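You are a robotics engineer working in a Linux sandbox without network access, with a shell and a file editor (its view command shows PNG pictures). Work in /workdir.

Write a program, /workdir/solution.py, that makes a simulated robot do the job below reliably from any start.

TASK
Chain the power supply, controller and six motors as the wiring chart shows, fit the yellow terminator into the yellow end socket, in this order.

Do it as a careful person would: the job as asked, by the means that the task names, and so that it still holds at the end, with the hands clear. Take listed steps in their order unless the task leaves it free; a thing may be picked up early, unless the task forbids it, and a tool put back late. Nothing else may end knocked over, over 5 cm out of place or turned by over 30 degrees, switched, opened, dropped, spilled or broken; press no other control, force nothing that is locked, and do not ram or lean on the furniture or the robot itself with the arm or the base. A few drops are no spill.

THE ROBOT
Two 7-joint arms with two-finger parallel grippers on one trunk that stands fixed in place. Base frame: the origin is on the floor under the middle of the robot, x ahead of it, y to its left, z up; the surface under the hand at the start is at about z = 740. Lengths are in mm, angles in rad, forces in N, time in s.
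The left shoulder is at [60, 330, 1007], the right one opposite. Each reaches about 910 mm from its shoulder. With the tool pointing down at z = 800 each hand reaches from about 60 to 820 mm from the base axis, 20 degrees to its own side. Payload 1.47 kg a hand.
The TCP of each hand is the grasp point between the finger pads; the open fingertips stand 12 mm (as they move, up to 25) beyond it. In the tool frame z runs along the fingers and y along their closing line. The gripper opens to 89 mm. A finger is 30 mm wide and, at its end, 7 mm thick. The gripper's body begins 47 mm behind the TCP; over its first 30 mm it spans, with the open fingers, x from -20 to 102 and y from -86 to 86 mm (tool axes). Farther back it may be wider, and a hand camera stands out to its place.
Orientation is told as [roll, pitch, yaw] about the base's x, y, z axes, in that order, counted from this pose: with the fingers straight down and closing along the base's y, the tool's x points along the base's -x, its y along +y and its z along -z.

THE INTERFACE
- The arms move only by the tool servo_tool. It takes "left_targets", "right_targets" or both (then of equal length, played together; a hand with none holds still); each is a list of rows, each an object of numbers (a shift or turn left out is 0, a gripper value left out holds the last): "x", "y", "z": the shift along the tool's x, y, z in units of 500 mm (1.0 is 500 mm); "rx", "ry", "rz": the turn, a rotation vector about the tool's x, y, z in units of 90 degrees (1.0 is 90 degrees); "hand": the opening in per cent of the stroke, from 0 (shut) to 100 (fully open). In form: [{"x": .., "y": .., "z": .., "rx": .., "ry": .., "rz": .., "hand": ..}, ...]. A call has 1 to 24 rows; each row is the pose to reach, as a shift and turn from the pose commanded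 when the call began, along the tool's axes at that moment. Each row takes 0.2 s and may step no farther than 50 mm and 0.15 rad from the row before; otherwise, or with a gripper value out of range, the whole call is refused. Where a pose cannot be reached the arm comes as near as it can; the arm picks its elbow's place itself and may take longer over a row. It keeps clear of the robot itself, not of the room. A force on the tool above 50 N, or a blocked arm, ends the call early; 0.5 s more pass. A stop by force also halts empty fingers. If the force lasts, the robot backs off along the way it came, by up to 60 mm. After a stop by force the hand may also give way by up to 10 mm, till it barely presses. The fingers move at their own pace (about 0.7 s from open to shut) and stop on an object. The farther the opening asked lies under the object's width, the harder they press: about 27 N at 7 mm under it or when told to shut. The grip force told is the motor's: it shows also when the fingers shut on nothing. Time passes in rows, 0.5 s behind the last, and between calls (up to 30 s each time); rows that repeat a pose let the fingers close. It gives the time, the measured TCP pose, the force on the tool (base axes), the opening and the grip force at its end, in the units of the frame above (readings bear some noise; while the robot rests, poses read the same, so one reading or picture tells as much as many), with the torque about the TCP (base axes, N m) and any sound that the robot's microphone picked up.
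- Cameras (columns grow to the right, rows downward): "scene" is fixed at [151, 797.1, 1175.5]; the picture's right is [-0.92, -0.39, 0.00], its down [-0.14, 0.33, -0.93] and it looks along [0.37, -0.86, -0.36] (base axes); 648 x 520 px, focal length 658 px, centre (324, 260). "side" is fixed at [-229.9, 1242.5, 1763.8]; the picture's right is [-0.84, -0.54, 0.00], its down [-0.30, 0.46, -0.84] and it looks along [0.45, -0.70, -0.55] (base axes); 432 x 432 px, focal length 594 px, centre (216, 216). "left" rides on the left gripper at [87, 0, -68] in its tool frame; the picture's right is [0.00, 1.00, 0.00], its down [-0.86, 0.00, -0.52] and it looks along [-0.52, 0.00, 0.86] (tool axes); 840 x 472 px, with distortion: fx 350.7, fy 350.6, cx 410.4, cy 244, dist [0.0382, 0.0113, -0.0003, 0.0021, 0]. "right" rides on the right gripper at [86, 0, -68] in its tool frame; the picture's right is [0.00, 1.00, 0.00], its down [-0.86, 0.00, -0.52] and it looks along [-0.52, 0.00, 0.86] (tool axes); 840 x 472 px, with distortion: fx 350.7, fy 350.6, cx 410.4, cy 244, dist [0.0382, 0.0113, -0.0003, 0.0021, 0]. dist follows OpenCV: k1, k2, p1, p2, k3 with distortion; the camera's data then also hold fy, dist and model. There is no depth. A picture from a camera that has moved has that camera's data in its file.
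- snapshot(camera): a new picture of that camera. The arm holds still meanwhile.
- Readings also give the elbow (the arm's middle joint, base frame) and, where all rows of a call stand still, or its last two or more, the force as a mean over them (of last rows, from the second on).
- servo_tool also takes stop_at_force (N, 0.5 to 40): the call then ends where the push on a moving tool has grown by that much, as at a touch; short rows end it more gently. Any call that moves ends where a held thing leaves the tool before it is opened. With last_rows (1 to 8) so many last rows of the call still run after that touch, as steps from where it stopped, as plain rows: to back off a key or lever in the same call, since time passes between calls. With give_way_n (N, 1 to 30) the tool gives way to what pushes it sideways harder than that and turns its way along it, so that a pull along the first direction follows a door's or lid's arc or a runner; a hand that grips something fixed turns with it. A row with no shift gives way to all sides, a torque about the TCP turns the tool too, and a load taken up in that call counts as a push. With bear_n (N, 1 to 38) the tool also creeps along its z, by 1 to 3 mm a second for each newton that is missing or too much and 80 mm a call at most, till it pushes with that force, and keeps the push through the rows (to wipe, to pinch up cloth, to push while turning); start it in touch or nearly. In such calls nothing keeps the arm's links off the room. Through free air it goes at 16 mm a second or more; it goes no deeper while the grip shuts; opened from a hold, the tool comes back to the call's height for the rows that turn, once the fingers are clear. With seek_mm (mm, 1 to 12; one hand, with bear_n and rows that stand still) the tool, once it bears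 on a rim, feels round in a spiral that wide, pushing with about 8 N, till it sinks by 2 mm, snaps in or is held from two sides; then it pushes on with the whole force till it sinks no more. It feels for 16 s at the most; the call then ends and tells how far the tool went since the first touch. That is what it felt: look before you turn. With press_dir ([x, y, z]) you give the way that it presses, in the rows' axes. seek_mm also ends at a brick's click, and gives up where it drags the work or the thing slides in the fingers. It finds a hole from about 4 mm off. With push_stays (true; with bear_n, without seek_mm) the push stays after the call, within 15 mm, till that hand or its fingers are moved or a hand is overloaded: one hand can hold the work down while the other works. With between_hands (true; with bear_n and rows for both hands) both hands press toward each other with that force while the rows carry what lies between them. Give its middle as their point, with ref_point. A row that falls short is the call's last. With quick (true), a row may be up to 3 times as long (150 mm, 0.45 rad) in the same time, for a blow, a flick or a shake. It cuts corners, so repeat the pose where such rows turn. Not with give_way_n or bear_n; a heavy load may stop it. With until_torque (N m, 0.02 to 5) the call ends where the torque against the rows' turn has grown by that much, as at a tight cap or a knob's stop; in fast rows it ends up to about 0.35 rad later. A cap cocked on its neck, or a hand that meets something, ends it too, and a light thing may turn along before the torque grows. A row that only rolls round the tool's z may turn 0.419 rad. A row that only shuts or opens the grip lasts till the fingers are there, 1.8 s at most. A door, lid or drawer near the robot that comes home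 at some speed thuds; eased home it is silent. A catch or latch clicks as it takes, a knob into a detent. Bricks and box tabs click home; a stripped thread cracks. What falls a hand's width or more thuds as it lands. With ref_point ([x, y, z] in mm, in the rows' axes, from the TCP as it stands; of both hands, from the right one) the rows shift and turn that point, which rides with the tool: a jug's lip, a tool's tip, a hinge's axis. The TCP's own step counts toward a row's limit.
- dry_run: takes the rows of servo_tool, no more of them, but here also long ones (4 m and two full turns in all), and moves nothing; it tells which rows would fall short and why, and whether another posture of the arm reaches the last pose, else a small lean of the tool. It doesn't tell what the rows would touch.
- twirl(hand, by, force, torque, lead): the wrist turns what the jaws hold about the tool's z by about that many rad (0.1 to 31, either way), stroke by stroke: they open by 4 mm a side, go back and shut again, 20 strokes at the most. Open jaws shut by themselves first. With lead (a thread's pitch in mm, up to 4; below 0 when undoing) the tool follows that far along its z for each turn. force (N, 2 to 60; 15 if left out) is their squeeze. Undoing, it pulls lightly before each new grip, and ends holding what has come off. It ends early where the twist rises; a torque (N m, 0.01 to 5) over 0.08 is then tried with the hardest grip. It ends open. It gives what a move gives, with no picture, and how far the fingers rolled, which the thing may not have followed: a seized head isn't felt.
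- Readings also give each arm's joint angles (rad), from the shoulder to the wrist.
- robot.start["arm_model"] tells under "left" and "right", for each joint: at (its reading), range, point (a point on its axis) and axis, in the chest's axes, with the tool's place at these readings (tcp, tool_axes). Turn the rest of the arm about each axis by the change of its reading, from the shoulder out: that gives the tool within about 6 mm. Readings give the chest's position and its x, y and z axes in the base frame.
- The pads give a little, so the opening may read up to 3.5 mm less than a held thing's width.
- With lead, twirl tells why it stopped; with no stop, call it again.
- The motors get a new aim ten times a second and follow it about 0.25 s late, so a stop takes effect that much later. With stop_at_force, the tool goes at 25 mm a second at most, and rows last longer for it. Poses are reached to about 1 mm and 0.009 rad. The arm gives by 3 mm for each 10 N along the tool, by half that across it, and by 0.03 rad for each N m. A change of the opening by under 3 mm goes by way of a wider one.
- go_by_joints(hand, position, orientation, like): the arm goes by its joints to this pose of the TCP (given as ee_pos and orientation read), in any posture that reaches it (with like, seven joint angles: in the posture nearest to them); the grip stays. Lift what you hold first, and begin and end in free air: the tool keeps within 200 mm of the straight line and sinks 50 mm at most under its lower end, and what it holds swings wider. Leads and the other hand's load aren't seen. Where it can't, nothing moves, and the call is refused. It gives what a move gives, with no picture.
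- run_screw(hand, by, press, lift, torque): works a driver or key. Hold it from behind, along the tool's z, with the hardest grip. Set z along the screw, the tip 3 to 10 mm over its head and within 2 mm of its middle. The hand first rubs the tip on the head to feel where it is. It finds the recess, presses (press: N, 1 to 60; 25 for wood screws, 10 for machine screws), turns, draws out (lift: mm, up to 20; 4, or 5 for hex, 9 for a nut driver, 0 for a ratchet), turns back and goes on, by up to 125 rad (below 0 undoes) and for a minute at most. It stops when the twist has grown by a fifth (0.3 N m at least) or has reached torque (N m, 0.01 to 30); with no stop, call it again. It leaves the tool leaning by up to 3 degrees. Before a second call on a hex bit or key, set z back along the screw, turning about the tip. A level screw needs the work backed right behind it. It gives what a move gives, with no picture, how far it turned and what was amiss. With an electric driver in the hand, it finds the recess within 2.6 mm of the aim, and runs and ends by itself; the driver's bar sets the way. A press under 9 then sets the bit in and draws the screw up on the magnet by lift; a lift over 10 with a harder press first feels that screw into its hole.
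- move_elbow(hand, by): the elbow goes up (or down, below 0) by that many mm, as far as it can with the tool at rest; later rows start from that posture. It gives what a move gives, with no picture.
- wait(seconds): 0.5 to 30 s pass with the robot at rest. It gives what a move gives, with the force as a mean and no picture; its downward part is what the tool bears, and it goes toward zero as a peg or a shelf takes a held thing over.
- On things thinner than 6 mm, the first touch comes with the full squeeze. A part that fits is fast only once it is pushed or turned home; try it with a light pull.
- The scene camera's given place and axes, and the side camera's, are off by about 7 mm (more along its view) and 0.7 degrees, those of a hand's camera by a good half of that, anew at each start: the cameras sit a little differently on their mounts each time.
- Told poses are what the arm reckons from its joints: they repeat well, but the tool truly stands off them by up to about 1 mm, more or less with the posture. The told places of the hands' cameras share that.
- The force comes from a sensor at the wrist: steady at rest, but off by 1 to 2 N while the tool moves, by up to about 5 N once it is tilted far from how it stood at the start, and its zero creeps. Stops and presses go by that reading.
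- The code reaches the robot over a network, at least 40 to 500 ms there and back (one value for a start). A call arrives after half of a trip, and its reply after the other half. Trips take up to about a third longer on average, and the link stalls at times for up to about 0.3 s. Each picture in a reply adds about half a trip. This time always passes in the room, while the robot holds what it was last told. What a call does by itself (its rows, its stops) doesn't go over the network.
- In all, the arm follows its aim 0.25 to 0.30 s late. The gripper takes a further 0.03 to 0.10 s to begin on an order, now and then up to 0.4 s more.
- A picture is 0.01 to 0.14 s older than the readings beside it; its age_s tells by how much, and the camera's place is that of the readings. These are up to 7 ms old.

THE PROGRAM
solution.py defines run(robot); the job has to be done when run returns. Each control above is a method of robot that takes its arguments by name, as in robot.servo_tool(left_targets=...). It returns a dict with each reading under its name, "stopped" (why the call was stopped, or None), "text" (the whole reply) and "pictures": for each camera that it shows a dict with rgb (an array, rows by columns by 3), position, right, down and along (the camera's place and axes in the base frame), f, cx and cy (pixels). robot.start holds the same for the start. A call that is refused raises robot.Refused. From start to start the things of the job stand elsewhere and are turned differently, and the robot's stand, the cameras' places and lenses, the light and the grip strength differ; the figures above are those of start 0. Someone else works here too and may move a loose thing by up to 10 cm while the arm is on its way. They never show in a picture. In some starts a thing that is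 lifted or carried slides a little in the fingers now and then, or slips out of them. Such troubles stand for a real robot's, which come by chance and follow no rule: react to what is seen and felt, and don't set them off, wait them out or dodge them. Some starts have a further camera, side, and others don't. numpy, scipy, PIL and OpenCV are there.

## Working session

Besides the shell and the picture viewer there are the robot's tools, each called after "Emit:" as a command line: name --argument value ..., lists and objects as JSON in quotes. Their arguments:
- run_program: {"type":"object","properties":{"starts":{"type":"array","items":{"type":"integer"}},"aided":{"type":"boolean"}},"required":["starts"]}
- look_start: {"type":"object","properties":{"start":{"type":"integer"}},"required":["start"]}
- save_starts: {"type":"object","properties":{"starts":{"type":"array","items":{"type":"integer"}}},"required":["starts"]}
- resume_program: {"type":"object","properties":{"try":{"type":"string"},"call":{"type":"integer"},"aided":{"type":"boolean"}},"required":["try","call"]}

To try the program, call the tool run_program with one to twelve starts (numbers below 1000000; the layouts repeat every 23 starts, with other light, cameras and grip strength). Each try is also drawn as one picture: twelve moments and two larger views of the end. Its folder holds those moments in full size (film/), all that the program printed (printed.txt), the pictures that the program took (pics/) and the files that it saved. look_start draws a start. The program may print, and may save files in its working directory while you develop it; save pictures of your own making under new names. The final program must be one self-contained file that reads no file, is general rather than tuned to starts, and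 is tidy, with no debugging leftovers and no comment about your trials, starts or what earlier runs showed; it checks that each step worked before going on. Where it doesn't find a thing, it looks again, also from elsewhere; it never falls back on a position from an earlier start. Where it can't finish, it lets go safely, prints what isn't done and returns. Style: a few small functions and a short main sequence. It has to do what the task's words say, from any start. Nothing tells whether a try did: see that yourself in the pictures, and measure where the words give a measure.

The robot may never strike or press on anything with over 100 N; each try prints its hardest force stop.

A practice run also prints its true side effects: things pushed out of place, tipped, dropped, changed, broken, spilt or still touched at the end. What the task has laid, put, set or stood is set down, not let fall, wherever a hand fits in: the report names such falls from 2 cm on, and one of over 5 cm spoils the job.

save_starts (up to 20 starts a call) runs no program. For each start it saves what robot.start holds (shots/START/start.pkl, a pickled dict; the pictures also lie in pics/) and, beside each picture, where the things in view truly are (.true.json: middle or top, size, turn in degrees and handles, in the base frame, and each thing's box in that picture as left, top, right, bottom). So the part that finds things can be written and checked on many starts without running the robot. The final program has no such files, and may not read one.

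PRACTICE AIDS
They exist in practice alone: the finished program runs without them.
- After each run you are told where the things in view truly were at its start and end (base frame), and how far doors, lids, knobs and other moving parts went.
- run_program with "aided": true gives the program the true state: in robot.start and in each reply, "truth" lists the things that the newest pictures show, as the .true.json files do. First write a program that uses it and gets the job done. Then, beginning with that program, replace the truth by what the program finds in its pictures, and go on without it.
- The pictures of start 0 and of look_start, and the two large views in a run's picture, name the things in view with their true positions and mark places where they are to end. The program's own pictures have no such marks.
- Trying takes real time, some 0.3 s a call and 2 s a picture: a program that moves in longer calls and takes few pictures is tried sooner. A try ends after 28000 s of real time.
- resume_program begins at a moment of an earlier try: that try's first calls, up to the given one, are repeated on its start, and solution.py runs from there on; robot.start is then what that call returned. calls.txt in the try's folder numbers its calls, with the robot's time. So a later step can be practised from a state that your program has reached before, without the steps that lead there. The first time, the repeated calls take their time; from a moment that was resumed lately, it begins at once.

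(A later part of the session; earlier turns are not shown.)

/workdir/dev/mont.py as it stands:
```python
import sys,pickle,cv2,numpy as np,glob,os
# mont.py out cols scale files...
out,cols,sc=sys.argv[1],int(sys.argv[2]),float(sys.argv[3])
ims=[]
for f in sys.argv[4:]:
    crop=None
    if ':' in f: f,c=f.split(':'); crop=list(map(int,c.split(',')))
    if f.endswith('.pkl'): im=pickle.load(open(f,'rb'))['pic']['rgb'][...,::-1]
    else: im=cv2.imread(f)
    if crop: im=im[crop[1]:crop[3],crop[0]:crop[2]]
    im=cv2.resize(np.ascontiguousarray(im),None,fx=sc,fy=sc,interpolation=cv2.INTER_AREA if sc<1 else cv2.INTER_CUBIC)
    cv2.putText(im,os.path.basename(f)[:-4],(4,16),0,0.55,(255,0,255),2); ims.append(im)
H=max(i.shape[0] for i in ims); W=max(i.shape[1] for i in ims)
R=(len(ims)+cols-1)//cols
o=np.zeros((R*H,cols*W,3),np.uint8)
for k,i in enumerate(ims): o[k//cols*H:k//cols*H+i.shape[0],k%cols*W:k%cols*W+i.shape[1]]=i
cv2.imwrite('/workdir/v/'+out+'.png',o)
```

Emit:
run_program --starts '[0,15,17,19,12,5]'

```text
start 0: the program ran to its end; ended at 274 s after 126 calls; force stops 0; side effects: bus power a is still touched; picture: runs/015_start0/film.png
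truly, at the start (base frame, mm): red lead middle [529.0, 323.0, 743.0]; red plug middle [417.0, 313.0, 746.0], turned -85.0 degrees; red plug middle [641.0, 333.0, 746.0], turned -85.0 degrees; blue lead middle [383.0, 193.0, 743.0]; blue plug middle [286.0, 248.0, 746.0], turned -120.0 degrees; blue plug middle [478.0, 134.0, 746.0], turned -124.0 degrees; blue lead middle [526.0, 259.0, 743.0]; blue plug middle [419.0, 225.0, 746.0], turned -73.0 degrees; blue plug middle [632.0, 291.0, 746.0], turned -73.0 degrees; blue lead middle [477.0, 160.0, 743.0]; blue plug middle [369.0, 179.0, 746.0], turned -110.0 degrees; blue plug middle [588.0, 164.0, 746.0], turned -82.0 degrees; blue lead middle [520.0, -308.0, 743.0]; blue plug middle [411.0, -285.0, 746.0], turned -100.0 degrees; blue plug middle [630.0, -329.0, 746.0], turned -97.0 degrees; blue lead middle [531.0, -311.0, 744.0]
truly, at the end (base frame, mm): red lead middle [325.0, 110.0, 888.0]; red plug middle [309.0, 77.0, 916.0], turned -107.0 degrees; red plug middle [338.0, 102.0, 794.0], turned -1.0 degrees; blue lead middle [383.0, 193.0, 743.0]; blue plug middle [286.0, 248.0, 746.0], turned -120.0 degrees; blue plug middle [478.0, 134.0, 746.0], turned -124.0 degrees; blue lead middle [526.0, 259.0, 743.0]; blue plug middle [419.0, 225.0, 746.0], turned -73.0 degrees; blue plug middle [632.0, 291.0, 746.0], turned -73.0 degrees; blue lead middle [477.0, 160.0, 743.0]; blue plug middle [369.0, 179.0, 746.0], turned -110.0 degrees; blue plug middle [588.0, 164.0, 746.0], turned -82.0 degrees; blue lead middle [520.0, -308.0, 743.0]; blue plug middle [411.0, -285.0, 746.0], turned -100.0 degrees; blue plug middle [630.0, -329.0, 746.0], turned -97.0 degrees; blue lead middle [531.0, -311.0, 744.0]
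Setback in connect: the plug slipped out of the right hand
Setback in connect: a move fell short
Setback in connect: a move fell short
Setback in connect: a move fell short
Setback in connect: a move fell short
Setback in connect: a move fell short
Not done; still empty: 24V OUT, CTRL IN, CTRL OUT, 1 IN, 1 OUT, 2 IN, 2 OUT, 3 IN, 3 OUT, 4 IN, 4 OUT, 5 IN, 5 OUT, 6 IN, 6 OUT

start 15: the program ran to its end; ended at 1369 s after 719 calls; force stops 6, the hardest at 70 N; side effects: none; picture: runs/015_start15/film.png
truly, at the start (base frame, mm): red lead middle [477.0, 302.0, 743.0]; red plug middle [371.0, 266.0, 746.0], turned -72.0 degrees; red plug middle [584.0, 336.0, 746.0], turned -72.0 degrees; blue lead middle [337.0, 227.0, 743.0]; blue plug middle [226.0, 216.0, 746.0], turned -84.0 degrees; blue plug middle [448.0, 237.0, 746.0], turned -84.0 degrees; blue lead middle [431.0, 180.0, 743.0]; blue plug middle [321.0, 160.0, 746.0], turned -80.0 degrees; blue plug middle [541.0, 199.0, 746.0], turned -80.0 degrees; blue lead middle [511.0, 143.0, 743.0]; blue plug middle [404.0, 113.0, 746.0], turned -74.0 degrees; blue plug middle [618.0, 173.0, 746.0], turned -74.0 degrees; blue lead middle [506.0, -373.0, 743.0]; blue plug middle [401.0, -337.0, 746.0], turned -109.0 degrees; blue plug middle [612.0, -409.0, 746.0], turned -109.0 degrees; blue lead middle [451.0, -436.0, 743.0]
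truly, at the end (base frame, mm): red lead middle [397.0, 51.0, 835.0]; red plug middle [346.0, 32.0, 793.0], turned -180.0 degrees; red plug middle [437.0, 31.0, 793.0], turned -179.0 degrees; blue lead middle [344.0, -201.0, 854.0]; blue plug middle [347.0, -238.0, 794.0], turned 1.0 degrees; blue plug middle [347.0, -182.0, 794.0], turned 0.0 degrees; blue lead middle [401.0, -150.0, 844.0]; blue plug middle [347.0, -148.0, 794.0], turned -180.0 degrees; blue plug middle [437.0, -182.0, 794.0], turned -180.0 degrees; blue lead middle [411.0, -224.0, 807.0]; blue plug middle [450.0, -212.0, 766.0], turned 46.0 degrees; blue plug middle [347.0, -270.0, 794.0], turned 0.0 degrees; blue lead middle [448.0, -137.0, 835.0]; blue plug middle [437.0, -92.0, 794.0], turned 1.0 degrees; blue plug middle [437.0, -148.0, 794.0], turned 0.0 degrees; blue lead middle [391.0, -89.0, 842.0]
Setback in terminate: a move was cut short: stopped in row 3 (right hand): the force on the tool passed its limit at 70 N (the readings are from after the stop); the commanded pose is now the measured one
Setback in terminate: a move was cut short: stopped in row 4 (right hand): the force on the tool passed its limit at 57 N (the readings are from after the stop); the commanded pose is now the measured one
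Setback in terminate: a move was cut short: stopped in row 4 (right hand): the force on the tool passed its limit at 61 N (the readings are from after the stop); the commanded pose is now the measured one
Setback in terminate: a move was cut short: stopped in row 4 (right hand): the force on the tool passed its limit at 61 N (the readings are from after the stop); the commanded pose is now the measured one
Setback in terminate: a move was cut short: stopped in row 4 (right hand): the force on the tool passed its limit at 70 N (the readings are from after the stop); the commanded pose is now the measured one
Setback in terminate: a move was cut short: stopped in row 4 (right hand): the force on the tool passed its limit at 68 N (the readings are from after the stop); the commanded pose is now the measured one
Not done; still empty: 6 OUT

start 17: the program ran to its end; ended at 498 s after 243 calls; force stops 1, the hardest at 50 N; side effects: bus lead5 b is still touched; picture: runs/015_start17/film.png
truly, at the start (base frame, mm): red lead middle [685.0, 307.0, 743.0]; red plug middle [584.0, 358.0, 746.0], turned -117.0 degrees; red plug middle [785.0, 256.0, 746.0], turned -117.0 degrees; blue lead middle [606.0, 258.0, 743.0]; blue plug middle [495.0, 253.0, 746.0], turned -87.0 degrees; blue plug middle [717.0, 264.0, 746.0], turned -87.0 degrees; blue lead middle [605.0, 223.0, 743.0]; blue plug middle [494.0, 217.0, 746.0], turned -87.0 degrees; blue plug middle [717.0, 228.0, 746.0], turned -87.0 degrees; blue lead middle [656.0, 167.0, 743.0]; blue plug middle [546.0, 149.0, 746.0], turned -81.0 degrees; blue plug middle [766.0, 185.0, 746.0], turned -81.0 degrees; blue lead middle [720.0, -300.0, 743.0]; blue plug middle [610.0, -319.0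, 746.0], turned -79.0 degrees; blue plug middle [831.0, -284.0, 746.0], turned -81.0 degrees; blue lead middle [595.0, -296.0, 747.0]
truly, at the end (base frame, mm): red lead middle [648.0, 100.0, 837.0]; red plug middle [596.0, 82.0, 793.0], turned -179.0 degrees; red plug middle [687.0, 81.0, 793.0], turned -179.0 degrees; blue lead middle [606.0, 258.0, 743.0]; blue plug middle [495.0, 253.0, 746.0], turned -87.0 degrees; blue plug middle [717.0, 264.0, 746.0], turned -87.0 degrees; blue lead middle [605.0, 223.0, 743.0]; blue plug middle [494.0, 217.0, 746.0], turned -87.0 degrees; blue plug middle [717.0, 228.0, 746.0], turned -87.0 degrees; blue lead middle [656.0, 167.0, 743.0]; blue plug middle [546.0, 149.0, 746.0], turned -81.0 degrees; blue plug middle [766.0, 185.0, 746.0], turned -81.0 degrees; blue lead middle [720.0, -300.0, 743.0]; blue plug middle [610.0, -318.0, 746.0], turned -80.0 degrees; blue plug middle [831.0, -284.0, 746.0], turned -81.0 degrees; blue lead middle [509.0, 40.0, 892.0]
Setback in connect: a move fell short
Setback in connect: the right fingers shut to 0.0 mm, which is not a plug
Setback in connect: the right fingers shut to 0.0 mm, which is not a plug
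Setback in connect: a move fell short
Setback in connect: a move was cut short: stopped in row 4 (left hand): the force on the tool passed its limit at 50 N (the readings are from after the stop); the commanded pose is now the measured one
Setback in connect: a move fell short
Not done; still empty: CTRL OUT, 1 IN, 1 OUT, 2 IN, 2 OUT, 3 IN, 3 OUT, 4 IN, 4 OUT, 5 IN, 5 OUT, 6 IN, 6 OUT

start 19: the program ran to its end; ended at 1494 s after 688 calls; force stops 5, the hardest at 66 N; side effects: none; picture: runs/015_start19/film.png
truly, at the start (base frame, mm): red lead middle [403.0, 491.0, 743.0]; red plug middle [298.0, 450.0, 746.0], turned -69.0 degrees; red plug middle [508.0, 532.0, 746.0], turned -69.0 degrees; blue lead middle [535.0, 435.0, 743.0]; blue plug middle [428.0, 407.0, 746.0], turned -75.0 degrees; blue plug middle [643.0, 463.0, 746.0], turned -75.0 degrees; blue lead middle [477.0, 391.0, 743.0]; blue plug middle [367.0, 369.0, 746.0], turned -79.0 degrees; blue plug middle [586.0, 411.0, 746.0], turned -79.0 degrees; blue lead middle [400.0, 340.0, 743.0]; blue plug middle [291.0, 364.0, 746.0], turned -102.0 degrees; blue plug middle [508.0, 316.0, 746.0], turned -102.0 degrees; blue lead middle [396.0, -155.0, 745.0]; blue plug middle [284.0, -150.0, 746.0], turned -94.0 degrees; blue plug middle [507.0, -153.0, 747.0], turned -85.0 degrees; blue lead middle [502.0, -174.0, 743.0]
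truly, at the end (base frame, mm): red lead middle [448.0, 250.0, 833.0]; red plug middle [396.0, 232.0, 793.0], turned -180.0 degrees; red plug middle [487.0, 231.0, 793.0], turned -180.0 degrees; blue lead middle [451.0, 54.0, 841.0]; blue plug middle [397.0, 52.0, 794.0], turned -179.0 degrees; blue plug middle [487.0, 19.0, 794.0], turned -179.0 degrees; blue lead middle [428.0, 16.0, 816.0]; blue plug middle [397.0, 18.0, 794.0], turned -179.0 degrees; blue plug middle [413.0, -10.0, 765.0], turned -167.0 degrees; blue lead middle [447.0, -8.0, 798.0]; blue plug middle [388.0, -60.0, 793.0], turned -164.0 degrees; blue plug middle [501.0, -13.0, 767.0], turned -161.0 degrees; blue lead middle [389.0, 171.0, 855.0]; blue plug middle [397.0, 142.0, 794.0], turned 0.0 degrees; blue plug middle [396.0, 198.0, 794.0], turned 0.0 degrees; blue lead middle [499.0, 64.0, 835.0]
Setback in connect: the plug slipped out of the right hand
Setback in terminate: a move was cut short: stopped in row 4 (right hand): the force on the tool passed its limit at 59 N (the readings are from after the stop); the commanded pose is now the measured one
Setback in terminate: a move fell short
Setback in terminate: a move was cut short: stopped in row 4 (right hand): the force on the tool passed its limit at 63 N (the readings are from after the stop); the commanded pose is now the measured one
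Setback in terminate: a move was cut short: stopped in row 4 (right hand): the force on the tool passed its limit at 64 N (the readings are from after the stop); the commanded pose is now the measured one
Setback in terminate: a move was cut short: stopped in row 4 (right hand): the force on the tool passed its limit at 66 N (the readings are from after the stop); the commanded pose is now the measured one
Setback in terminate: a move was cut short: stopped in row 4 (right hand): the force on the tool passed its limit at 64 N (the readings are from after the stop); the commanded pose is now the measured one
Not done; still empty: 6 OUT

start 12: the program ran to its end; ended at 1359 s after 673 calls; force stops 6, the hardest at 68 N; side effects: none; picture: runs/015_start12/film.png
truly, at the start (base frame, mm): red lead middle [495.0, 408.0, 743.0]; red plug middle [383.0, 420.0, 746.0], turned -96.0 degrees; red plug middle [607.0, 395.0, 746.0], turned -96.0 degrees; blue lead middle [465.0, 355.0, 743.0]; blue plug middle [354.0, 370.0, 746.0], turned -98.0 degrees; blue plug middle [575.0, 339.0, 746.0], turned -98.0 degrees; blue lead middle [457.0, 305.0, 743.0]; blue plug middle [349.0, 329.0, 746.0], turned -102.0 degrees; blue plug middle [566.0, 281.0, 746.0], turned -102.0 degrees; blue lead middle [374.0, 300.0, 743.0]; blue plug middle [274.0, 349.0, 746.0], turned -116.0 degrees; blue plug middle [474.0, 251.0, 746.0], turned -116.0 degrees; blue lead middle [384.0, -189.0, 743.0]; blue plug middle [272.0, -188.0, 746.0], turned -91.0 degrees; blue plug middle [495.0, -192.0, 746.0], turned -91.0 degrees; blue lead middle [352.0, -281.0, 743.0]
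truly, at the end (base frame, mm): red lead middle [399.0, 201.0, 836.0]; red plug middle [347.0, 182.0, 793.0], turned -180.0 degrees; red plug middle [437.0, 181.0, 793.0], turned -179.0 degrees; blue lead middle [401.0, 1.0, 843.0]; blue plug middle [347.0, 2.0, 794.0], turned -179.0 degrees; blue plug middle [437.0, -32.0, 794.0], turned -179.0 degrees; blue lead middle [430.0, -91.0, 801.0]; blue plug middle [354.0, -112.0, 791.0], turned -150.0 degrees; blue plug middle [446.0, -60.0, 758.0], turned -109.0 degrees; blue lead middle [372.0, -46.0, 820.0]; blue plug middle [347.0, -32.0, 794.0], turned -179.0 degrees; blue plug middle [347.0, -88.0, 794.0], turned -179.0 degrees; blue lead middle [343.0, 123.0, 855.0]; blue plug middle [347.0, 92.0, 794.0], turned 0.0 degrees; blue plug middle [347.0, 148.0, 794.0], turned 0.0 degrees; blue lead middle [450.0, 13.0, 835.0]
Setback in terminate: a move was cut short: stopped in row 4 (right hand): the force on the tool passed its limit at 66 N (the readings are from after the stop); the commanded pose is now the measured one
Setback in terminate: a move was cut short: stopped in row 4 (right hand): the force on the tool passed its limit at 68 N (the readings are from after the stop); the commanded pose is now the measured one
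Setback in terminate: a move was cut short: stopped in row 4 (right hand): the force on the tool passed its limit at 67 N (the readings are from after the stop); the commanded pose is now the measured one
Setback in terminate: a move was cut short: stopped in row 4 (right hand): the force on the tool passed its limit at 66 N (the readings are from after the stop); the commanded pose is now the measured one
Setback in terminate: a move was cut short: stopped in row 4 (right hand): the force on the tool passed its limit at 67 N (the readings are from after the stop); the commanded pose is now the measured one
Setback in terminate: a move was cut short: stopped in row 4 (right hand): the force on the tool passed its limit at 60 N (the readings are from after the stop); the commanded pose is now the measured one
Not done; still empty: 6 OUT

start 5: the program ran to its end; ended at 1381 s after 671 calls; force stops 5, the hardest at 61 N; side effects: none; picture: runs/015_start5/film.png
truly, at the start (base frame, mm): red lead middle [610.0, 415.0, 743.0]; red plug middle [498.0, 403.0, 746.0], turned -84.0 degrees; red plug middle [722.0, 425.0, 746.0], turned -84.0 degrees; blue lead middle [682.0, 347.0, 743.0]; blue plug middle [571.0, 339.0, 746.0], turned -86.0 degrees; blue plug middle [793.0, 355.0, 746.0], turned -86.0 degrees; blue lead middle [579.0, 264.0, 743.0]; blue plug middle [468.0, 278.0, 746.0], turned -97.0 degrees; blue plug middle [690.0, 249.0, 746.0], turned -97.0 degrees; blue lead middle [581.0, 186.0, 743.0]; blue plug middle [470.0, 171.0, 746.0], turned -82.0 degrees; blue plug middle [691.0, 201.0, 746.0], turned -82.0 degrees; blue lead middle [685.0, -294.0, 743.0]; blue plug middle [581.0, -256.0, 746.0], turned -110.0 degrees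; blue plug middle [790.0, -332.0, 746.0], turned -110.0 degrees; blue lead middle [550.0, -312.0, 743.0]
truly, at the end (base frame, mm): red lead middle [598.0, 151.0, 837.0]; red plug middle [546.0, 132.0, 793.0], turned -179.0 degrees; red plug middle [637.0, 131.0, 793.0], turned -179.0 degrees; blue lead middle [595.0, -83.0, 827.0]; blue plug middle [548.0, -82.0, 794.0], turned 180.0 degrees; blue plug middle [613.0, -109.0, 766.0], turned -120.0 degrees; blue lead middle [601.0, -46.0, 839.0]; blue plug middle [547.0, -48.0, 794.0], turned -179.0 degrees; blue plug middle [637.0, -82.0, 794.0], turned -179.0 degrees; blue lead middle [590.0, -121.0, 809.0]; blue plug middle [637.0, -136.0, 795.0], turned 0.0 degrees; blue plug middle [545.0, -164.0, 790.0], turned 57.0 degrees; blue lead middle [650.0, -37.0, 836.0]; blue plug middle [637.0, 8.0, 794.0], turned 1.0 degrees; blue plug middle [637.0, -48.0, 794.0], turned 1.0 degrees; blue lead middle [542.0, 70.0, 855.0]
Setback in terminate: a move fell short
Setback in terminate: a move was cut short: stopped in row 5 (right hand): the force on the tool passed its limit at 61 N (the readings are from after the stop); the commanded pose is now the measured one
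Setback in terminate: a move was cut short: stopped in row 5 (right hand): the force on the tool passed its limit at 61 N (the readings are from after the stop); the commanded pose is now the measured one
Setback in terminate: a move was cut short: stopped in row 5 (right hand): the force on the tool passed its limit at 59 N (the readings are from after the stop); the commanded pose is now the measured one
Setback in terminate: a move was cut short: stopped in row 5 (right hand): the force on the tool passed its limit at 61 N (the readings are from after the stop); the commanded pose is now the measured one
Setback in terminate: a move was cut short: stopped in row 5 (right hand): the force on the tool passed its limit at 57 N (the readings are from after the stop); the commanded pose is now the measured one
Not done; still empty: 6 OUT
```

```bash
cd /workdir/runs; for s in 15 19 12 5; do echo == $s; grep -n -E "^>> (connect|terminate)|SEEK|pop|SETBACK|thud" 015_start$s/log.txt | cut -c1-170 | head -36; done
```

```text
== 15
30:>> connect 24V OUT #27
93:SEEK right [-0.4  0.  -1.7] 4s heard: snap
105:SEEK left [ 0.9 -0.1 -0.6] 4s heard: snap
112:>> connect 1 IN #90
183:SEEK right [ 1.2 -3.2 -0.7] 7s heard: snap
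195:SEEK left [ 0.1 -1.8 -0.3] 6s heard: snap
201:>> connect 2 IN #158
270:SEEK right [ 0.2 -1.9 -1. ] 4s heard: snap
282:SEEK left [-1.  -0.7 -0.1] 4s heard: snap
288:>> connect 2 OUT #225
356:SEEK right [-0.4 -2.1 -0.9] 5s heard: snap
368:SEEK left [ 0.1 -0.5 -0.2] 4s heard: snap
374:>> connect 3 OUT #292
445:SEEK right [-0.1 -1.4 -0.9] 7s heard: snap
457:SEEK left [-0.6 -0.9  0.4] 4s heard: snap
463:>> connect 5 IN #358
538:SEEK right [-0.5 -4.1  1. ] 7s heard: snap
550:SEEK left [-2.6 -0.9 -0.6] 8s heard: snap
556:>> connect 6 IN #430
660:SEEK right [ 0.  -1.8  1.3] 8s heard: snap
672:SEEK left [-1.3 -1.4  0.4] 4s heard: snap
678:>> terminate 6 OUT #515
704:SETBACK a move was cut short: stopped in row 3 (right hand): the force on the tool passed its limit at 70 N (the readings are from after the stop); the commanded pose
707:  #537 t1058 servo r (399,-288,817) w30.1 F2 q 0.2 0.4 0.5 2.3 -0.9 1.5 2.8  ['heard: pop']
712:>> terminate 6 OUT #541
738:SETBACK a move was cut short: stopped in row 4 (right hand): the force on the tool passed its limit at 57 N (the readings are from after the stop); the commanded pose
746:>> terminate 6 OUT #567
784:SETBACK a move was cut short: stopped in row 4 (right hand): the force on the tool passed its limit at 61 N (the readings are from after the stop); the commanded pose
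792:>> terminate 6 OUT #604
830:SETBACK a move was cut short: stopped in row 4 (right hand): the force on the tool passed its limit at 61 N (the readings are from after the stop); the commanded pose
838:>> terminate 6 OUT #641
877:SETBACK a move was cut short: stopped in row 4 (right hand): the force on the tool passed its limit at 70 N (the readings are from after the stop); the commanded pose
886:>> terminate 6 OUT #680
925:SETBACK a move was cut short: stopped in row 4 (right hand): the force on the tool passed its limit at 68 N (the readings are from after the stop); the commanded pose
== 19
25:>> connect 24V OUT #22
89:SEEK right [-0.4 -0.4 -1.4] 4s heard: snap
101:SEEK left [ 0.3  0.1 -1.6] 4s heard: snap
108:>> connect 1 IN #85
177:SEEK right [ 0.1 -1.6 -0.4] 4s heard: snap
189:SEEK left [-2.8 -0.2 -0.5] 5s heard: snap
197:>> connect 2 IN #151
264:SEEK right [ 0.3 -1.4  0.6] 6s heard: snap
276:SEEK left [-1.6  0.2 -0.9] 8s heard: snap
283:>> connect 2 OUT #216
347:SEEK right [ 0.1 -1.6 -0.3] 5s heard: snap
359:SEEK left [-3.5  0.6  0.8] 6s heard: snap
365:>> connect 3 OUT #279
433:SEEK right [ 0.  -0.2  0.3] 6s heard: snap
445:SEEK left [-2.6  1.2  0.1] 5s heard: snap
452:>> connect 5 IN #343
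520:SEEK right [-0.4 -0.9  0.6] 6s heard: snap
532:SEEK left [-1.   0.3  0.4] 7s heard: snap
538:>> connect 6 IN #407
573:SETBACK the plug slipped out of the right hand
580:>> connect 6 IN #437
629:SEEK right [ 0.1 -0.8  0.2] 5s heard: snap
641:SEEK left [-1.   0.4 -0.9] 7s heard: snap
647:>> terminate 6 OUT #488
676:SETBACK a move was cut short: stopped in row 4 (right hand): the force on the tool passed its limit at 59 N (the readings are from after the stop); the commanded pose
679:  #513 t1130 servo r (447,-91,818) w30.0 F2 q -1.9 -0.9 2.6 1.5 -0.3 1.6 2.4  ['heard: pop']
686:>> terminate 6 OUT #519
713:SETBACK a move fell short
716:  #542 t1188 servo r (438,-86,806) w30.0 F1 q -1.9 -0.9 2.7 1.5 -0.4 1.7 2.5  ['heard: pop, pop']
723:>> terminate 6 OUT #548
759:SETBACK a move was cut short: stopped in row 4 (right hand): the force on the tool passed its limit at 63 N (the readings are from after the stop); the commanded pose
767:>> terminate 6 OUT #583
803:SETBACK a move was cut short: stopped in row 4 (right hand): the force on the tool passed its limit at 64 N (the readings are from after the stop); the commanded pose
811:>> terminate 6 OUT #618
847:SETBACK a move was cut short: stopped in row 4 (right hand): the force on the tool passed its limit at 66 N (the readings are from after the stop); the commanded pose
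855:>> terminate 6 OUT #653
== 12
24:>> connect 24V OUT #21
88:SEEK right [ 0.2  0.4 -0.9] 7s heard: snap
102:SEEK left [-1.1  0.3 -1.4] 4s heard: snap
109:>> connect 1 IN #87
179:SEEK right [ 0.  -0.5 -0.6] 5s heard: snap
192:SEEK left [-1.6  1.2 -1.1] 6s heard: snap
199:>> connect 2 IN #153
269:SEEK right [ 0.7 -1.4 -1.4] 5s heard: snap
281:SEEK left [-2.3  0.3 -1. ] 8s heard: snap
288:>> connect 2 OUT #220
354:SEEK right [ 0.5 -4.5 -1.1] 12s heard: snap
366:SEEK left [-0.4  0.7 -0.3] 4s heard: snap
372:>> connect 3 OUT #284
439:SEEK right [ 0.5 -2.2  0. ] 4s heard: snap
451:SEEK left [-3.1  0.5 -0.3] 5s heard: snap
458:>> connect 5 IN #348
527:SEEK right [ 0.6 -1.6 -0.5] 4s heard: snap
539:SEEK left [-1.2  0.8 -1.1] 8s heard: snap
546:>> connect 6 IN #415
611:SEEK right [ 1.  -1.6  0. ] 4s heard: snap
623:SEEK left [-1.5  0.4 -0.6] 7s heard: snap
629:>> terminate 6 OUT #479
655:SETBACK a move was cut short: stopped in row 4 (right hand): the force on the tool passed its limit at 66 N (the readings are from after the stop); the commanded pose
659:  #502 t1025 servo r (398,-140,870) w30.0 F2 q 0.8 0.5 0.0 1.9 -0.6 1.7 2.7  ['heard: pop, pop']
663:>> terminate 6 OUT #505
688:SETBACK a move was cut short: stopped in row 4 (right hand): the force on the tool passed its limit at 68 N (the readings are from after the stop); the commanded pose
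696:>> terminate 6 OUT #530
732:SETBACK a move was cut short: stopped in row 4 (right hand): the force on the tool passed its limit at 67 N (the readings are from after the stop); the commanded pose
740:>> terminate 6 OUT #565
776:SETBACK a move was cut short: stopped in row 4 (right hand): the force on the tool passed its limit at 66 N (the readings are from after the stop); the commanded pose
785:>> terminate 6 OUT #601
821:SETBACK a move was cut short: stopped in row 4 (right hand): the force on the tool passed its limit at 67 N (the readings are from after the stop); the commanded pose
830:>> terminate 6 OUT #637
866:SETBACK a move was cut short: stopped in row 4 (right hand): the force on the tool passed its limit at 60 N (the readings are from after the stop); the commanded pose
== 5
31:>> connect 24V OUT #28
91:SEEK right [ 0.1 -0.3 -2.7] 4s heard: snap
103:SEEK left [ 0.3  0.4 -2.4] 4s heard: snap
109:>> connect 1 IN #86
174:SEEK right [-0.2 -2.  -1.2] 8s heard: snap
186:SEEK left [-2.5 -0.6 -0.9] 8s heard: snap
192:>> connect 2 IN #146
255:SEEK right [ 0.1 -2.7 -1.2] 8s heard: snap
267:SEEK left [-3.   1.  -0.7] 6s heard: snap
273:>> connect 2 OUT #206
334:SEEK right [ 0.2 -2.  -1.5] 6s heard: snap
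346:SEEK left [-2.3 -0.4 -0.4] 8s heard: snap
352:>> connect 3 OUT #266
442:SEEK right [ 1.  -0.6 -1.6] 4s heard: snap
454:SEEK left [-1.2 -0.4  0. ] 7s heard: snap
460:>> connect 5 IN #346
524:SEEK right [ 0.3  0.  -0.5] 6s heard: snap
536:SEEK left [-3.7  0.1 -0.8] 10s heard: snap
542:>> connect 6 IN #407
635:SEEK right [-0.5 -1.3 -0.7] 7s heard: snap
647:SEEK left [-2.7  0.2 -0.5] 6s heard: snap
653:>> terminate 6 OUT #482
680:SETBACK a move fell short
683:  #505 t1062 servo r (586,-192,804) w30.1 F2 q 0.7 1.0 -0.1 1.3 -0.7 1.6 2.4  ['heard: pop']
684:  #506 t1064 servo r (594,-193,870) w30.1 F1 q 0.7 0.9 -0.2 1.3 -0.7 1.7 2.3  ['heard: pop']
688:>> terminate 6 OUT #509
714:SETBACK a move was cut short: stopped in row 5 (right hand): the force on the tool passed its limit at 61 N (the readings are from after the stop); the commanded pose
722:>> terminate 6 OUT #535
757:SETBACK a move was cut short: stopped in row 5 (right hand): the force on the tool passed its limit at 61 N (the readings are from after the stop); the commanded pose
765:>> terminate 6 OUT #569
800:SETBACK a move was cut short: stopped in row 5 (right hand): the force on the tool passed its limit at 59 N (the readings are from after the stop); the commanded pose
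808:>> terminate 6 OUT #603
843:SETBACK a move was cut short: stopped in row 5 (right hand): the force on the tool passed its limit at 61 N (the readings are from after the stop); the commanded pose
851:>> terminate 6 OUT #637
886:SETBACK a move was cut short: stopped in row 5 (right hand): the force on the tool passed its limit at 57 N (the readings are from after the stop); the commanded pose
```

```bash
cd /workdir/dev; ls ../runs/015_start15/*.jpg; python3 mont.py out 4 1.3 $(for k in 4 6 8 10 12 14; do echo ../runs/015_start15/scene$k.jpg:160,150,520,400; done) $(for k in 12 14; do echo ../runs/015_start19/scene$k.jpg:140,180,500,430; done)
```

```text
../runs/015_start15/scene10.jpg
../runs/015_start15/scene12.jpg
../runs/015_start15/scene14.jpg
../runs/015_start15/scene2.jpg
../runs/015_start15/scene4.jpg
../runs/015_start15/scene6.jpg
../runs/015_start15/scene8.jpg
```

View /workdir/v/out.png

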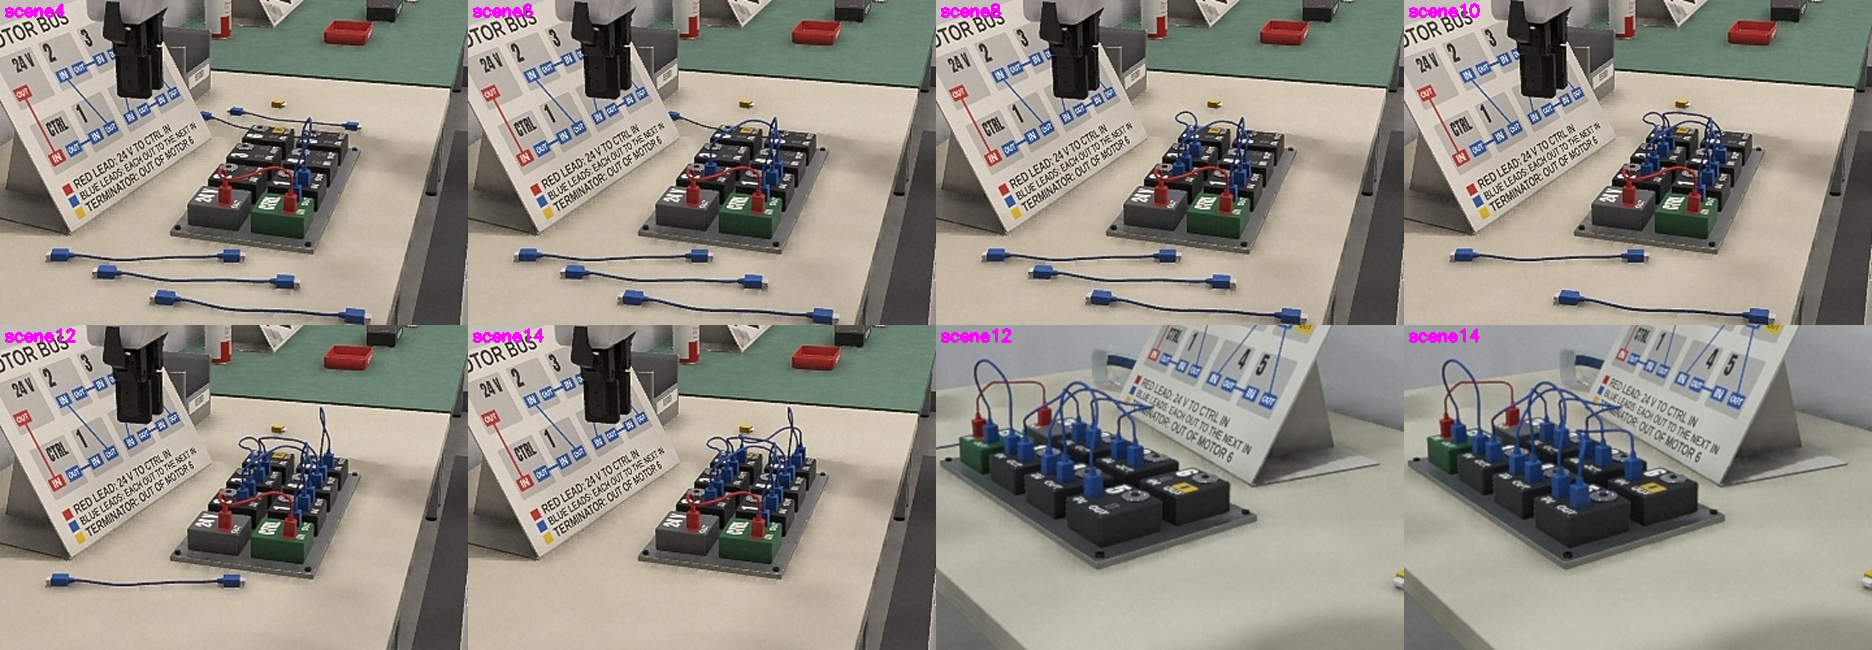

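```bash
cd /workdir/runs; sed -n 678,711p 015_start15/log.txt | cut -c1-200; echo; grep -n -B14 -A12 "SETBACK the plug" 015_start0/log.txt | cut -c1-200;  tail -n +108 015_start0/log.txt | head -60 | cut -c1-220
```

```text
>> terminate 6 OUT #515
>> take_terminator #515
>> pick_up yellow #515
  #516 t1026 servo l (400,399,1080) w88.9 F1 q -0.1 -0.4 -0.1 2.1 -0.1 1.4 -0.1 r (348,-442,1075) w88.9 F0 q -0.1 -0.8 -0.2 2.5 -0.1 1.2 -0.3  
  #517 t1027 move_ r (348,-443,1075) w88.9 F1 q -0.4 -0.8 -0.1 2.5 0.1 1.2 -0.4  ['1']
   pic 086r
   awk 0.8 [  61.6 -545.1  -39.1]
  #519 t1030 servo l (400,400,1080) w88.9 F1 q -0.1 -0.5 -0.1 2.1 -0.1 1.4 -0.2 r (500,-513,971) w88.9 F0 q -0.4 0.0 -0.0 2.0 0.0 1.1 -0.1  
  #520 t1032 servo r (481,-508,836) w50.0 F0 q -0.4 0.2 -0.0 2.3 0.0 0.7 -0.1  
   pic 087r
close moved [-2.3  0.7  0.6] yellow at [ 497.5 -512.7  745.9] yaw 74 tilt 91 match 95
  #522 t1034 servo r (498,-512,787) w28.0 F0 q -0.4 0.3 -0.0 2.2 0.0 0.6 -0.1  
  #523 t1035 servo r (497,-513,771) w28.0 F0 q -0.4 0.3 -0.0 2.2 0.0 0.6 -0.1  
  #524 t1036 servo r (497,-513,771) w16.1 F0 q -0.4 0.3 -0.0 2.2 0.0 0.6 -0.1  
  #525 t1038 servo r (498,-513,811) w16.1 F0 q -0.4 0.3 -0.0 2.2 0.0 0.7 -0.1  
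  #526 t1042 servo r (389,-378,797) w16.1 F0 q -0.2 -0.1 0.0 2.7 -0.0 0.5 1.4  
  #527 t1044 servo r (388,-379,772) w16.1 F0 q -0.2 -0.0 0.0 2.8 -0.0 0.4 1.4  
  #528 t1045 servo r (388,-379,772) w39.9 F0 q -0.2 -0.0 0.0 2.8 -0.0 0.4 1.4  
  #529 t1046 servo r (388,-378,832) w39.9 F0 q -0.2 -0.2 0.0 2.7 0.0 0.6 1.4  
  #530 t1048 servo r (388,-360,836) w50.0 F0 q -0.1 -0.2 0.1 2.7 0.0 0.7 1.5  
   pic 088r
close moved [0.6 1.5 0. ] yellow at [ 388.5 -378.   745.9] yaw -0 tilt 91 match 97
  #532 t1052 servo r (389,-335,836) w30.1 F1 q -0.1 0.3 0.6 2.4 -1.0 1.5 2.8  
  #533 t1053 servo r (397,-334,792) w30.1 F36 q -0.1 0.5 0.6 2.3 -1.0 1.5 2.9  
  #534 t1054 move_ r (397,-334,791) w30.1 F36 q 0.1 0.4 0.4 2.3 -1.0 1.4 2.8  ['1']
  #535 t1056 servo r (399,-334,791) w30.1 F8 q 0.1 0.4 0.4 2.3 -1.0 1.4 2.8 stopped in row 3 (right hand): the force on the tool passed its limit  
SETBACK a move was cut short: stopped in row 3 (right hand): the force on the tool passed its limit at 70 N (the readings are from after the stop); the commanded pose is now the measured one
>> withdraw #535
  #536 t1056 servo r (399,-335,793) w30.1 F7 q 0.1 0.4 0.4 2.3 -1.0 1.4 2.8  
  #537 t1058 servo r (399,-288,817) w30.1 F2 q 0.2 0.4 0.5 2.3 -0.9 1.5 2.8  ['heard: pop']
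  #538 t1060 servo r (401,-286,870) w30.1 F0 q 0.2 0.3 0.5 2.3 -0.8 1.6 2.7  
  #539 t1064 servo r (402,-417,999) w30.1 F1 q -0.0 -0.4 -0.2 2.4 -0.1 1.2 1.4  
  #540 t1066 go_by r (400,-400,1080) w30.1 F1 q -0.0 -0.5 -0.1 2.1 -0.1 1.4 -0.1  
  #541 t1067 servo l (400,400,1080) w88.9 F1 q -0.1 -0.5 -0.1 2.1 -0.1 1.4 -0.2  

67-  #54 t115 servo l (236,80,872) w60.0 F1 q 0.7 -0.6 0.6 3.0 -0.4 0.6 -1.5  
68-  #55 t116 move_ l (235,80,872) w60.0 F1 q 1.0 -0.6 0.3 2.9 -0.7 0.7 -1.3  ['1']
69-  #56 t118 servo l (235,26,873) w60.0 F0 q 1.0 -0.3 0.3 2.8 -0.8 0.7 -1.2  
70-   pic 013l
71-hang off [-1.5 -2.5 -1.8] red at [305.7  24.2 794. ] yaw -2 tilt 9 match 96
72-  #58 t120 servo l (264,28,815) w36.0 F1 q 0.7 -0.1 0.3 2.8 -1.5 0.4 -0.7  
73-  #59 t121 servo l (294,28,816) w36.0 F0 q 0.7 -0.1 0.3 2.7 -1.6 0.4 -0.7  
74-  #60 t122 servo l (294,28,816) w12.0 F1 q 0.7 -0.1 0.3 2.7 -1.6 0.4 -0.7  
75-   pic 014l
76-held left off [0.2 1.1 1.2] rot [ 1.1 -0.2  0. ] red at [307.7  24.7 793.2] yaw -2 tilt 9 match 94
77->> bring_to_sockets 24V OUT #61
78-  #62 t125 servo l (292,35,888) w12.0 F1 q 0.8 -0.3 0.3 2.7 -0.9 0.6 -1.3 r (417,-34,987) w16.0 F1 q 0.3 -0.2 0.2 2.4 0.9 0.9 1.5  
79-  #63 t128 servo l (267,-16,964) w12.0 F0 q 1.1 -0.2 0.0 2.3 -0.1 1.0 -2.0 r (408,-19,977) w16.0 F1 q 0.3 -0.2 0.2 2.4 0.9 0.8 1.5  
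80-  #64 t129 servo l (348,24,945) w12.0 F1 q 1.0 -0.2 -0.1 2.3 -0.1 0.9 -2.2 r (488,18,957) w2.5 F1 q 0.3 0.1 0.2 2.1 0.8 0.8 1.5  
81:SETBACK the plug slipped out of the right hand
82->> withdraw #64
83-  #65 t130 servo r (488,18,957) w22.5 F1 q 0.3 0.1 0.2 2.1 0.8 0.8 1.5  
84-  #66 t133 go_by r (400,-401,1080) w22.5 F1 q -0.1 -0.5 -0.1 2.1 -0.1 1.4 -0.2  
85->> connect 24V OUT #66
86->> hang_lead left #66
87-  #67 t136 servo l (347,23,1074) w12.0 F0 q 0.9 -0.3 -0.1 2.0 -0.1 1.3 -2.3  
88-  #68 t139 servo l (294,70,943) w12.0 F1 q 0.9 -0.6 0.2 2.8 -0.6 0.7 -1.6  
89->> take_hanging right red #68
90-  #69 t143 servo r (307,-145,976) w60.5 F0 q -0.2 -0.7 0.7 2.5 0.4 1.3 1.8  
91-  #70 t144 move_ r (306,-145,976) w60.5 F1 q 0.2 -0.6 0.4 2.5 0.2 1.2 2.0  ['1']
92-   pic 015l
93-  #72 t147 servo r (307,-47,873) w60.5 F1 q 0.6 -0.3 0.1 2.8 1.1 0.5 1.3  
  #81 t172 servo r (306,-146,974) w60.5 F1 q -0.2 -0.7 0.7 2.5 0.4 1.3 1.8  
  #82 t173 move_ r (306,-146,974) w60.5 F0 q 0.2 -0.6 0.4 2.5 0.2 1.2 2.0  ['1']
   pic 017l
  #84 t175 servo r (306,-47,873) w60.5 F1 q 0.6 -0.3 0.2 2.8 1.1 0.5 1.3  
   pic 018r
hang off [25.3 25.9  8.4] red at [340.1  54.9 800.3] yaw -75 tilt 51 match 95
  #86 t179 servo r (307,-145,975) w60.5 F1 q 0.2 -0.6 0.3 2.5 0.2 1.2 2.0  
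  #87 t183 servo l (304,67,941) w12.0 F1 q 0.6 -0.1 0.5 2.2 -0.5 1.4 -0.7  
  #88 t185 servo l (307,66,941) w12.0 F0 q 0.6 0.0 0.5 2.1 -0.4 1.5 -0.6  ['(row 6: the arm would meet the other arm; short by 1.0 mm and 0.087 rad)']
SETBACK a move fell short
>> withdraw #88
  #89 t186 servo r (307,-144,975) w60.5 F0 q 0.2 -0.6 0.3 2.5 0.2 1.2 2.0  
  #90 t189 go_by r (400,-400,1080) w60.5 F1 q -0.1 -0.4 -0.1 2.1 -0.0 1.4 -0.2  
>> connect 24V OUT #90
>> hang_lead left #90
  #91 t190 servo l (306,66,944) w12.0 F0 q 0.6 0.0 0.5 2.1 -0.4 1.5 -0.6  
  #92 t195 servo l (293,69,944) w12.0 F0 q 0.8 -0.6 0.3 2.8 -0.6 0.7 -1.6  
>> take_hanging right red #92
  #93 t200 servo r (306,-146,974) w60.5 F0 q -0.2 -0.8 0.7 2.5 0.5 1.3 1.8  
  #94 t201 move_ r (305,-147,974) w60.5 F0 q 0.2 -0.6 0.4 2.5 0.2 1.2 2.0  ['1']
   pic 019l
  #96 t204 servo r (308,-47,872) w60.5 F1 q 0.6 -0.3 0.2 2.8 1.1 0.5 1.3  
   pic 020r
hang off [25.  25.5  8.2] red at [339.9  54.4 800.1] yaw -76 tilt 51 match 95
  #98 t207 servo r (306,-145,975) w60.5 F1 q 0.2 -0.6 0.3 2.5 0.2 1.2 2.0  
  #99 t212 servo l (304,66,942) w12.0 F0 q 0.6 -0.1 0.5 2.2 -0.5 1.4 -0.7  
  #100 t213 servo l (306,66,942) w12.0 F1 q 0.6 0.0 0.5 2.1 -0.4 1.5 -0.6  ['(row 6: the arm would meet the other arm; short by 1.0 mm and 0.07 rad)']
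SETBACK a move fell short
>> withdraw #100
  #101 t214 servo r (306,-145,975) w60.5 F0 q 0.2 -0.6 0.3 2.5 0.2 1.2 2.0  
  #102 t217 go_by r (400,-400,1080) w60.5 F0 q -0.1 -0.4 -0.1 2.1 -0.0 1.4 -0.2  
>> connect 24V OUT #102
>> hang_lead left #102
  #103 t219 servo l (306,66,943) w12.0 F0 q 0.6 0.0 0.5 2.1 -0.4 1.5 -0.6  
  #104 t224 servo l (294,70,944) w12.0 F0 q 0.8 -0.6 0.3 2.8 -0.6 0.7 -1.6  
>> take_hanging right red #104
  #105 t228 servo r (306,-146,975) w60.5 F0 q -0.2 -0.7 0.7 2.5 0.4 1.3 1.8  
  #106 t230 move_ r (306,-146,975) w60.5 F0 q 0.2 -0.6 0.4 2.5 0.2 1.2 2.0  ['1']
   pic 021l
  #108 t232 servo r (307,-47,872) w60.5 F1 q 0.6 -0.3 0.1 2.8 1.1 0.5 1.3  
   pic 022r
hang off [24.9 26.2  8.2] red at [339.8  55.2 800. ] yaw -75 tilt 52 match 95
  #110 t236 servo r (307,-145,976) w60.5 F1 q 0.2 -0.6 0.4 2.5 0.2 1.2 2.0  
  #111 t240 servo l (304,67,941) w12.0 F1 q 0.6 -0.1 0.5 2.2 -0.5 1.4 -0.7  
  #112 t242 servo l (306,66,942) w12.0 F0 q 0.6 0.0 0.5 2.1 -0.4 1.5 -0.6  ['(row 6: the arm would meet the other arm; short by 1.0 mm and 0.087 rad)']
SETBACK a move fell short
>> withdraw #112
  #113 t242 servo r (307,-145,976) w60.5 F0 q 0.2 -0.6 0.4 2.5 0.2 1.2 2.0  
  #114 t246 go_by r (400,-400,1080) w60.5 F0 q -0.0 -0.4 -0.1 2.1 -0.1 1.4 -0.1  
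>> connect 24V OUT #114
>> hang_lead left #114
  #115 t247 servo l (305,66,944) w12.0 F0 q 0.6 0.0 0.5 2.1 -0.4 1.5 -0.6  
  #116 t252 servo l (294,69,944) w12.0 F0 q 0.8 -0.6 0.3 2.8 -0.6 0.7 -1.7  
>> take_hanging right red #116
  #117 t257 servo r (305,-145,975) w60.5 F0 q -0.2 -0.7 0.7 2.5 0.4 1.3 1.8  
  #118 t258 move_ r (305,-145,975) w60.5 F1 q 0.2 -0.6 0.4 2.5 0.2 1.2 2.0  ['1']
   pic 023l
  #120 t260 servo r (307,-47,872) w60.5 F1 q 0.6 -0.3 0.1 2.8 1.1 0.5 1.3  
   pic 024r
hang off [25.1 25.6  7.9] red at [340.   54.6 799.6] yaw -75 tilt 52 match 96
```

```bash
cd /workdir/runs; for s in 15 19 12 5 17; do echo == $s; grep -E "^>> (take_hanging|connect)|^hang off|SETBACK" 015_start$s/log.txt | sed -E 's/ \| err.*//; s/>> take_hanging (.).* #/\1 #/; s/ (red|blue) at \[[^]]*\]//; s/>> connect/\nC/; s/hang off//; s/match/m/' | tr '\n' ' ' | sed 's/ C /\n/g' | cut -c1-330; echo; done
```

```text
== 15

24V OUT #27 r #39  [-0.3 -7.7  1.6] yaw -2 tilt 1 m 95 l #56  [-1.5 -2.1  2. ] yaw 5 tilt 3 m 93 
1 IN #90 l #106  [ 1.7  4.2 -2.3] yaw -4 tilt 2 m 95 r #125  [ 2.   6.1 -0.8] yaw -0 tilt 4 m 94 
2 IN #158 l #172  [ 1.9  5.7 -1.1] yaw -4 tilt 1 m 94 r #192  [ 3.2  6.4 -1.1] yaw 3 tilt 7 m 91 
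2 OUT #225 l #239  [3.5 5.9 2. ] yaw -4 tilt 2 m 94 r #259  [3.4 6.5 0.7] yaw 3 tilt 6 m 95 
3 OUT #292 r #307  [ 3.  -7.2  1.3] yaw -1 tilt 3 m 93 l #325  [0.4 2.6 1.7] yaw 6 tilt 1 m 93 
5 IN #358 r #375  [ -0.3 -13.    3. ] yaw -2 tilt 5 m 91 l #393  [-1.5  0.8  2.8] yaw -2 tilt 7 m 95 
6 IN #430 r #461  [ 0.1 -3.5  1.2] yaw -2 tilt 3 m 91 l #478  [-1.  -0.2  4.2] yaw 3 tilt 4 m 94 SETBACK a move was cut short: stopped in row 3 (right hand): the force on the tool passed its limit at 70 N (the readings are from after the stop); the commanded pose is now the measured one SETBACK a move was cut short: stopped in r

== 19

24V OUT #22 r #35  [1.3 0.8 2.1] yaw -3 tilt 2 m 93 l #52  [-1.8 -6.4  1. ] yaw -6 tilt 14 m 95 
1 IN #85 l #97  [ 2.2  5.9 -1.8] yaw -6 tilt 3 m 93 r #116  [ 2.5  6.2 -1.1] yaw -1 tilt 3 m 95 
2 IN #151 l #163  [1.6 6.8 6.7] yaw -7 tilt 3 m 94 r #182  [ 2.7 -0.2  0.2] yaw -3 tilt 9 m 96 
2 OUT #216 l #227  [0.5 8.9 2.6] yaw -6 tilt 3 m 94 r #246  [ 0.4 -0.9 -0.6] yaw -5 tilt 4 m 94 
3 OUT #279 r #293  [-0.6 -2.7 -0.3] yaw -3 tilt 3 m 95 l #310  [-0.7  1.9  2.8] yaw -5 tilt 8 m 93 
5 IN #343 r #358  [-1.  -2.1  0.4] yaw -2 tilt 3 m 93 l #375  [-0.6  1.4  1.5] yaw -4 tilt 7 m 94 
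6 IN #407 r #421  [-2.5 -2.1  3.5] yaw -3 tilt 3 m 93 SETBACK the plug slipped out of the right hand 
6 IN #437 r #439  [-1.6  1.1  9.1] yaw -4 tilt 4 m 92 l #456  [-0.2 -2.8  1.3] yaw -8 tilt 11 m 83 SETBACK a move was cut short: stopped in row 4 (right hand): the force on the tool passed its limit at 59 N (the readings are from after the stop); the commanded pose is now the measured one SETBACK a move fell short SETBACK a move

== 12

24V OUT #21 r #34  [-1.9 -4.8 -0.5] yaw -4 tilt 2 m 93 l #51  [-2.  -0.1 -0.6] yaw 6 tilt 6 m 96 
1 IN #87 l #99  [0.8 9.  5.6] yaw -5 tilt 1 m 94 r #118  [ 3.7  2.2 -1.9] yaw 1 tilt 11 m 94 
2 IN #153 l #166  [0.3 6.7 7.6] yaw -6 tilt 3 m 94 r #186  [2.  2.4 0.4] yaw -2 tilt 12 m 95 
2 OUT #220 l #233  [ 1.7 -2.4 -0.8] yaw -5 tilt 2 m 95 r #254  [ 3.1 -3.2  1.2] yaw 1 tilt 6 m 95 
3 OUT #284 r #298  [-0.9 -5.1 -1.6] yaw -2 tilt 3 m 94 l #315  [-0.8  2.6  0.6] yaw -3 tilt 5 m 96 
5 IN #348 r #363  [-1.  -8.3 10.7] yaw -3 tilt 3 m 94 l #381  [-1.  -0.5  3.3] yaw -2 tilt 16 m 95 
6 IN #415 r #429  [-0.2 -5.9  1.1] yaw -2 tilt 3 m 94 l #447  [-0.8  1.9 -0.2] yaw -3 tilt 6 m 96 SETBACK a move was cut short: stopped in row 4 (right hand): the force on the tool passed its limit at 66 N (the readings are from after the stop); the commanded pose is now the measured one SETBACK a move was cut short: stopped in 

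== 5

24V OUT #28 r #39  [-1.  -1.3 -1.2] yaw -3 tilt 2 m 94 l #55  [-2.2 -0.2  1. ] yaw 6 tilt 4 m 95 
1 IN #86 l #97  [0.1 5.9 2.2] yaw -5 tilt 3 m 93 r #115  [ 2.2 -2.1 -1.8] yaw -5 tilt 5 m 85 
2 IN #146 l #157  [-0.6 12.6  2.5] yaw -6 tilt 1 m 86 r #175  [ 5.8  6.9 -1.3] yaw 7 tilt 8 m 89 
2 OUT #206 l #217  [-1.5  3.8  1.7] yaw -6 tilt 3 m 88 r #235  [ 3.2 -2.  -1.6] yaw -4 tilt 4 m 84 
3 OUT #266 r #279  [ -1.9 -12.8   1.3] yaw -2 tilt 1 m 84 l #295  [-1.2  4.3  0.8] yaw 6 tilt 1 m 87 l #312  [ -0.4 -18.3  -6.6] yaw -5 tilt 12 m 93 
5 IN #346 r #359  [-1.9 -4.5 -1. ] yaw -3 tilt 3 m 84 l #375  [-1.7  1.5  1.7] yaw 1 tilt 3 m 86 
6 IN #407 r #432  [-1.4 -0.3  0.4] yaw -1 tilt 2 m 93 l #448  [-2.3 -0.6  4. ] yaw -2 tilt 7 m 86 SETBACK a move fell short SETBACK a move was cut short: stopped in row 5 (right hand): the force on the tool passed its limit at 61 N (the readings are from after the stop); the commanded pose is now the measured one SETBACK a move 

== 17

24V OUT #28 r #39  [-2.9 -2.5 -1.2] yaw -4 tilt 3 m 94 l #55  [-2.7  0.1  0.8] yaw 5 tilt 5 m 94 
1 IN #87 l #98  [2.5 8.5 8. ] yaw 84 tilt 1 m 95  [-2.9  3.4 -0.6] yaw -4 tilt 2 m 95 r #125  [-2.7 -3.6  0.1] yaw 29 tilt 26 m 89  [-1.3 -2.8  1.2] yaw -3 tilt 38 m 85 SETBACK a move fell short 
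1 IN #144 r #146  [-3.2 -0.4 -1.7] yaw 29 tilt 25 m 90  [-1.5 -1.4  0.1] yaw 3 tilt 28 m 84 SETBACK the right fingers shut to 0.0 mm, which is not a plug 
1 IN #165 r #167  [-3.2  3.2 -2. ] yaw 30 tilt 24 m 87  [-1.2 -1.2  0.6] yaw 2 tilt 27 m 85 SETBACK the right fingers shut to 0.0 mm, which is not a plug 
1 IN #186 r #188  [-5.4 16.7  1.7] yaw -72 tilt 21 m 71  [ 2.2 -1.3  0.6] yaw 85 tilt 38 m 97  [ 0.  -2.7  0.8] yaw -1 tilt 38 m 87 SETBACK a move fell short SETBACK a move was cut short: stopped in row 4 (left hand): the force on the tool passed its limit at 50 N (the readings are from after the stop); the commanded pose is now
1 IN #215 r #217  [-5.8 15.   1. ] yaw -71 tilt 22 m 72  [ 1.2 -1.2  0.5] yaw 85 tilt 37 m 97  [-0.1 -2.3  1.2] yaw -2 tilt 37 m 86 SETBACK a move fell short 
```

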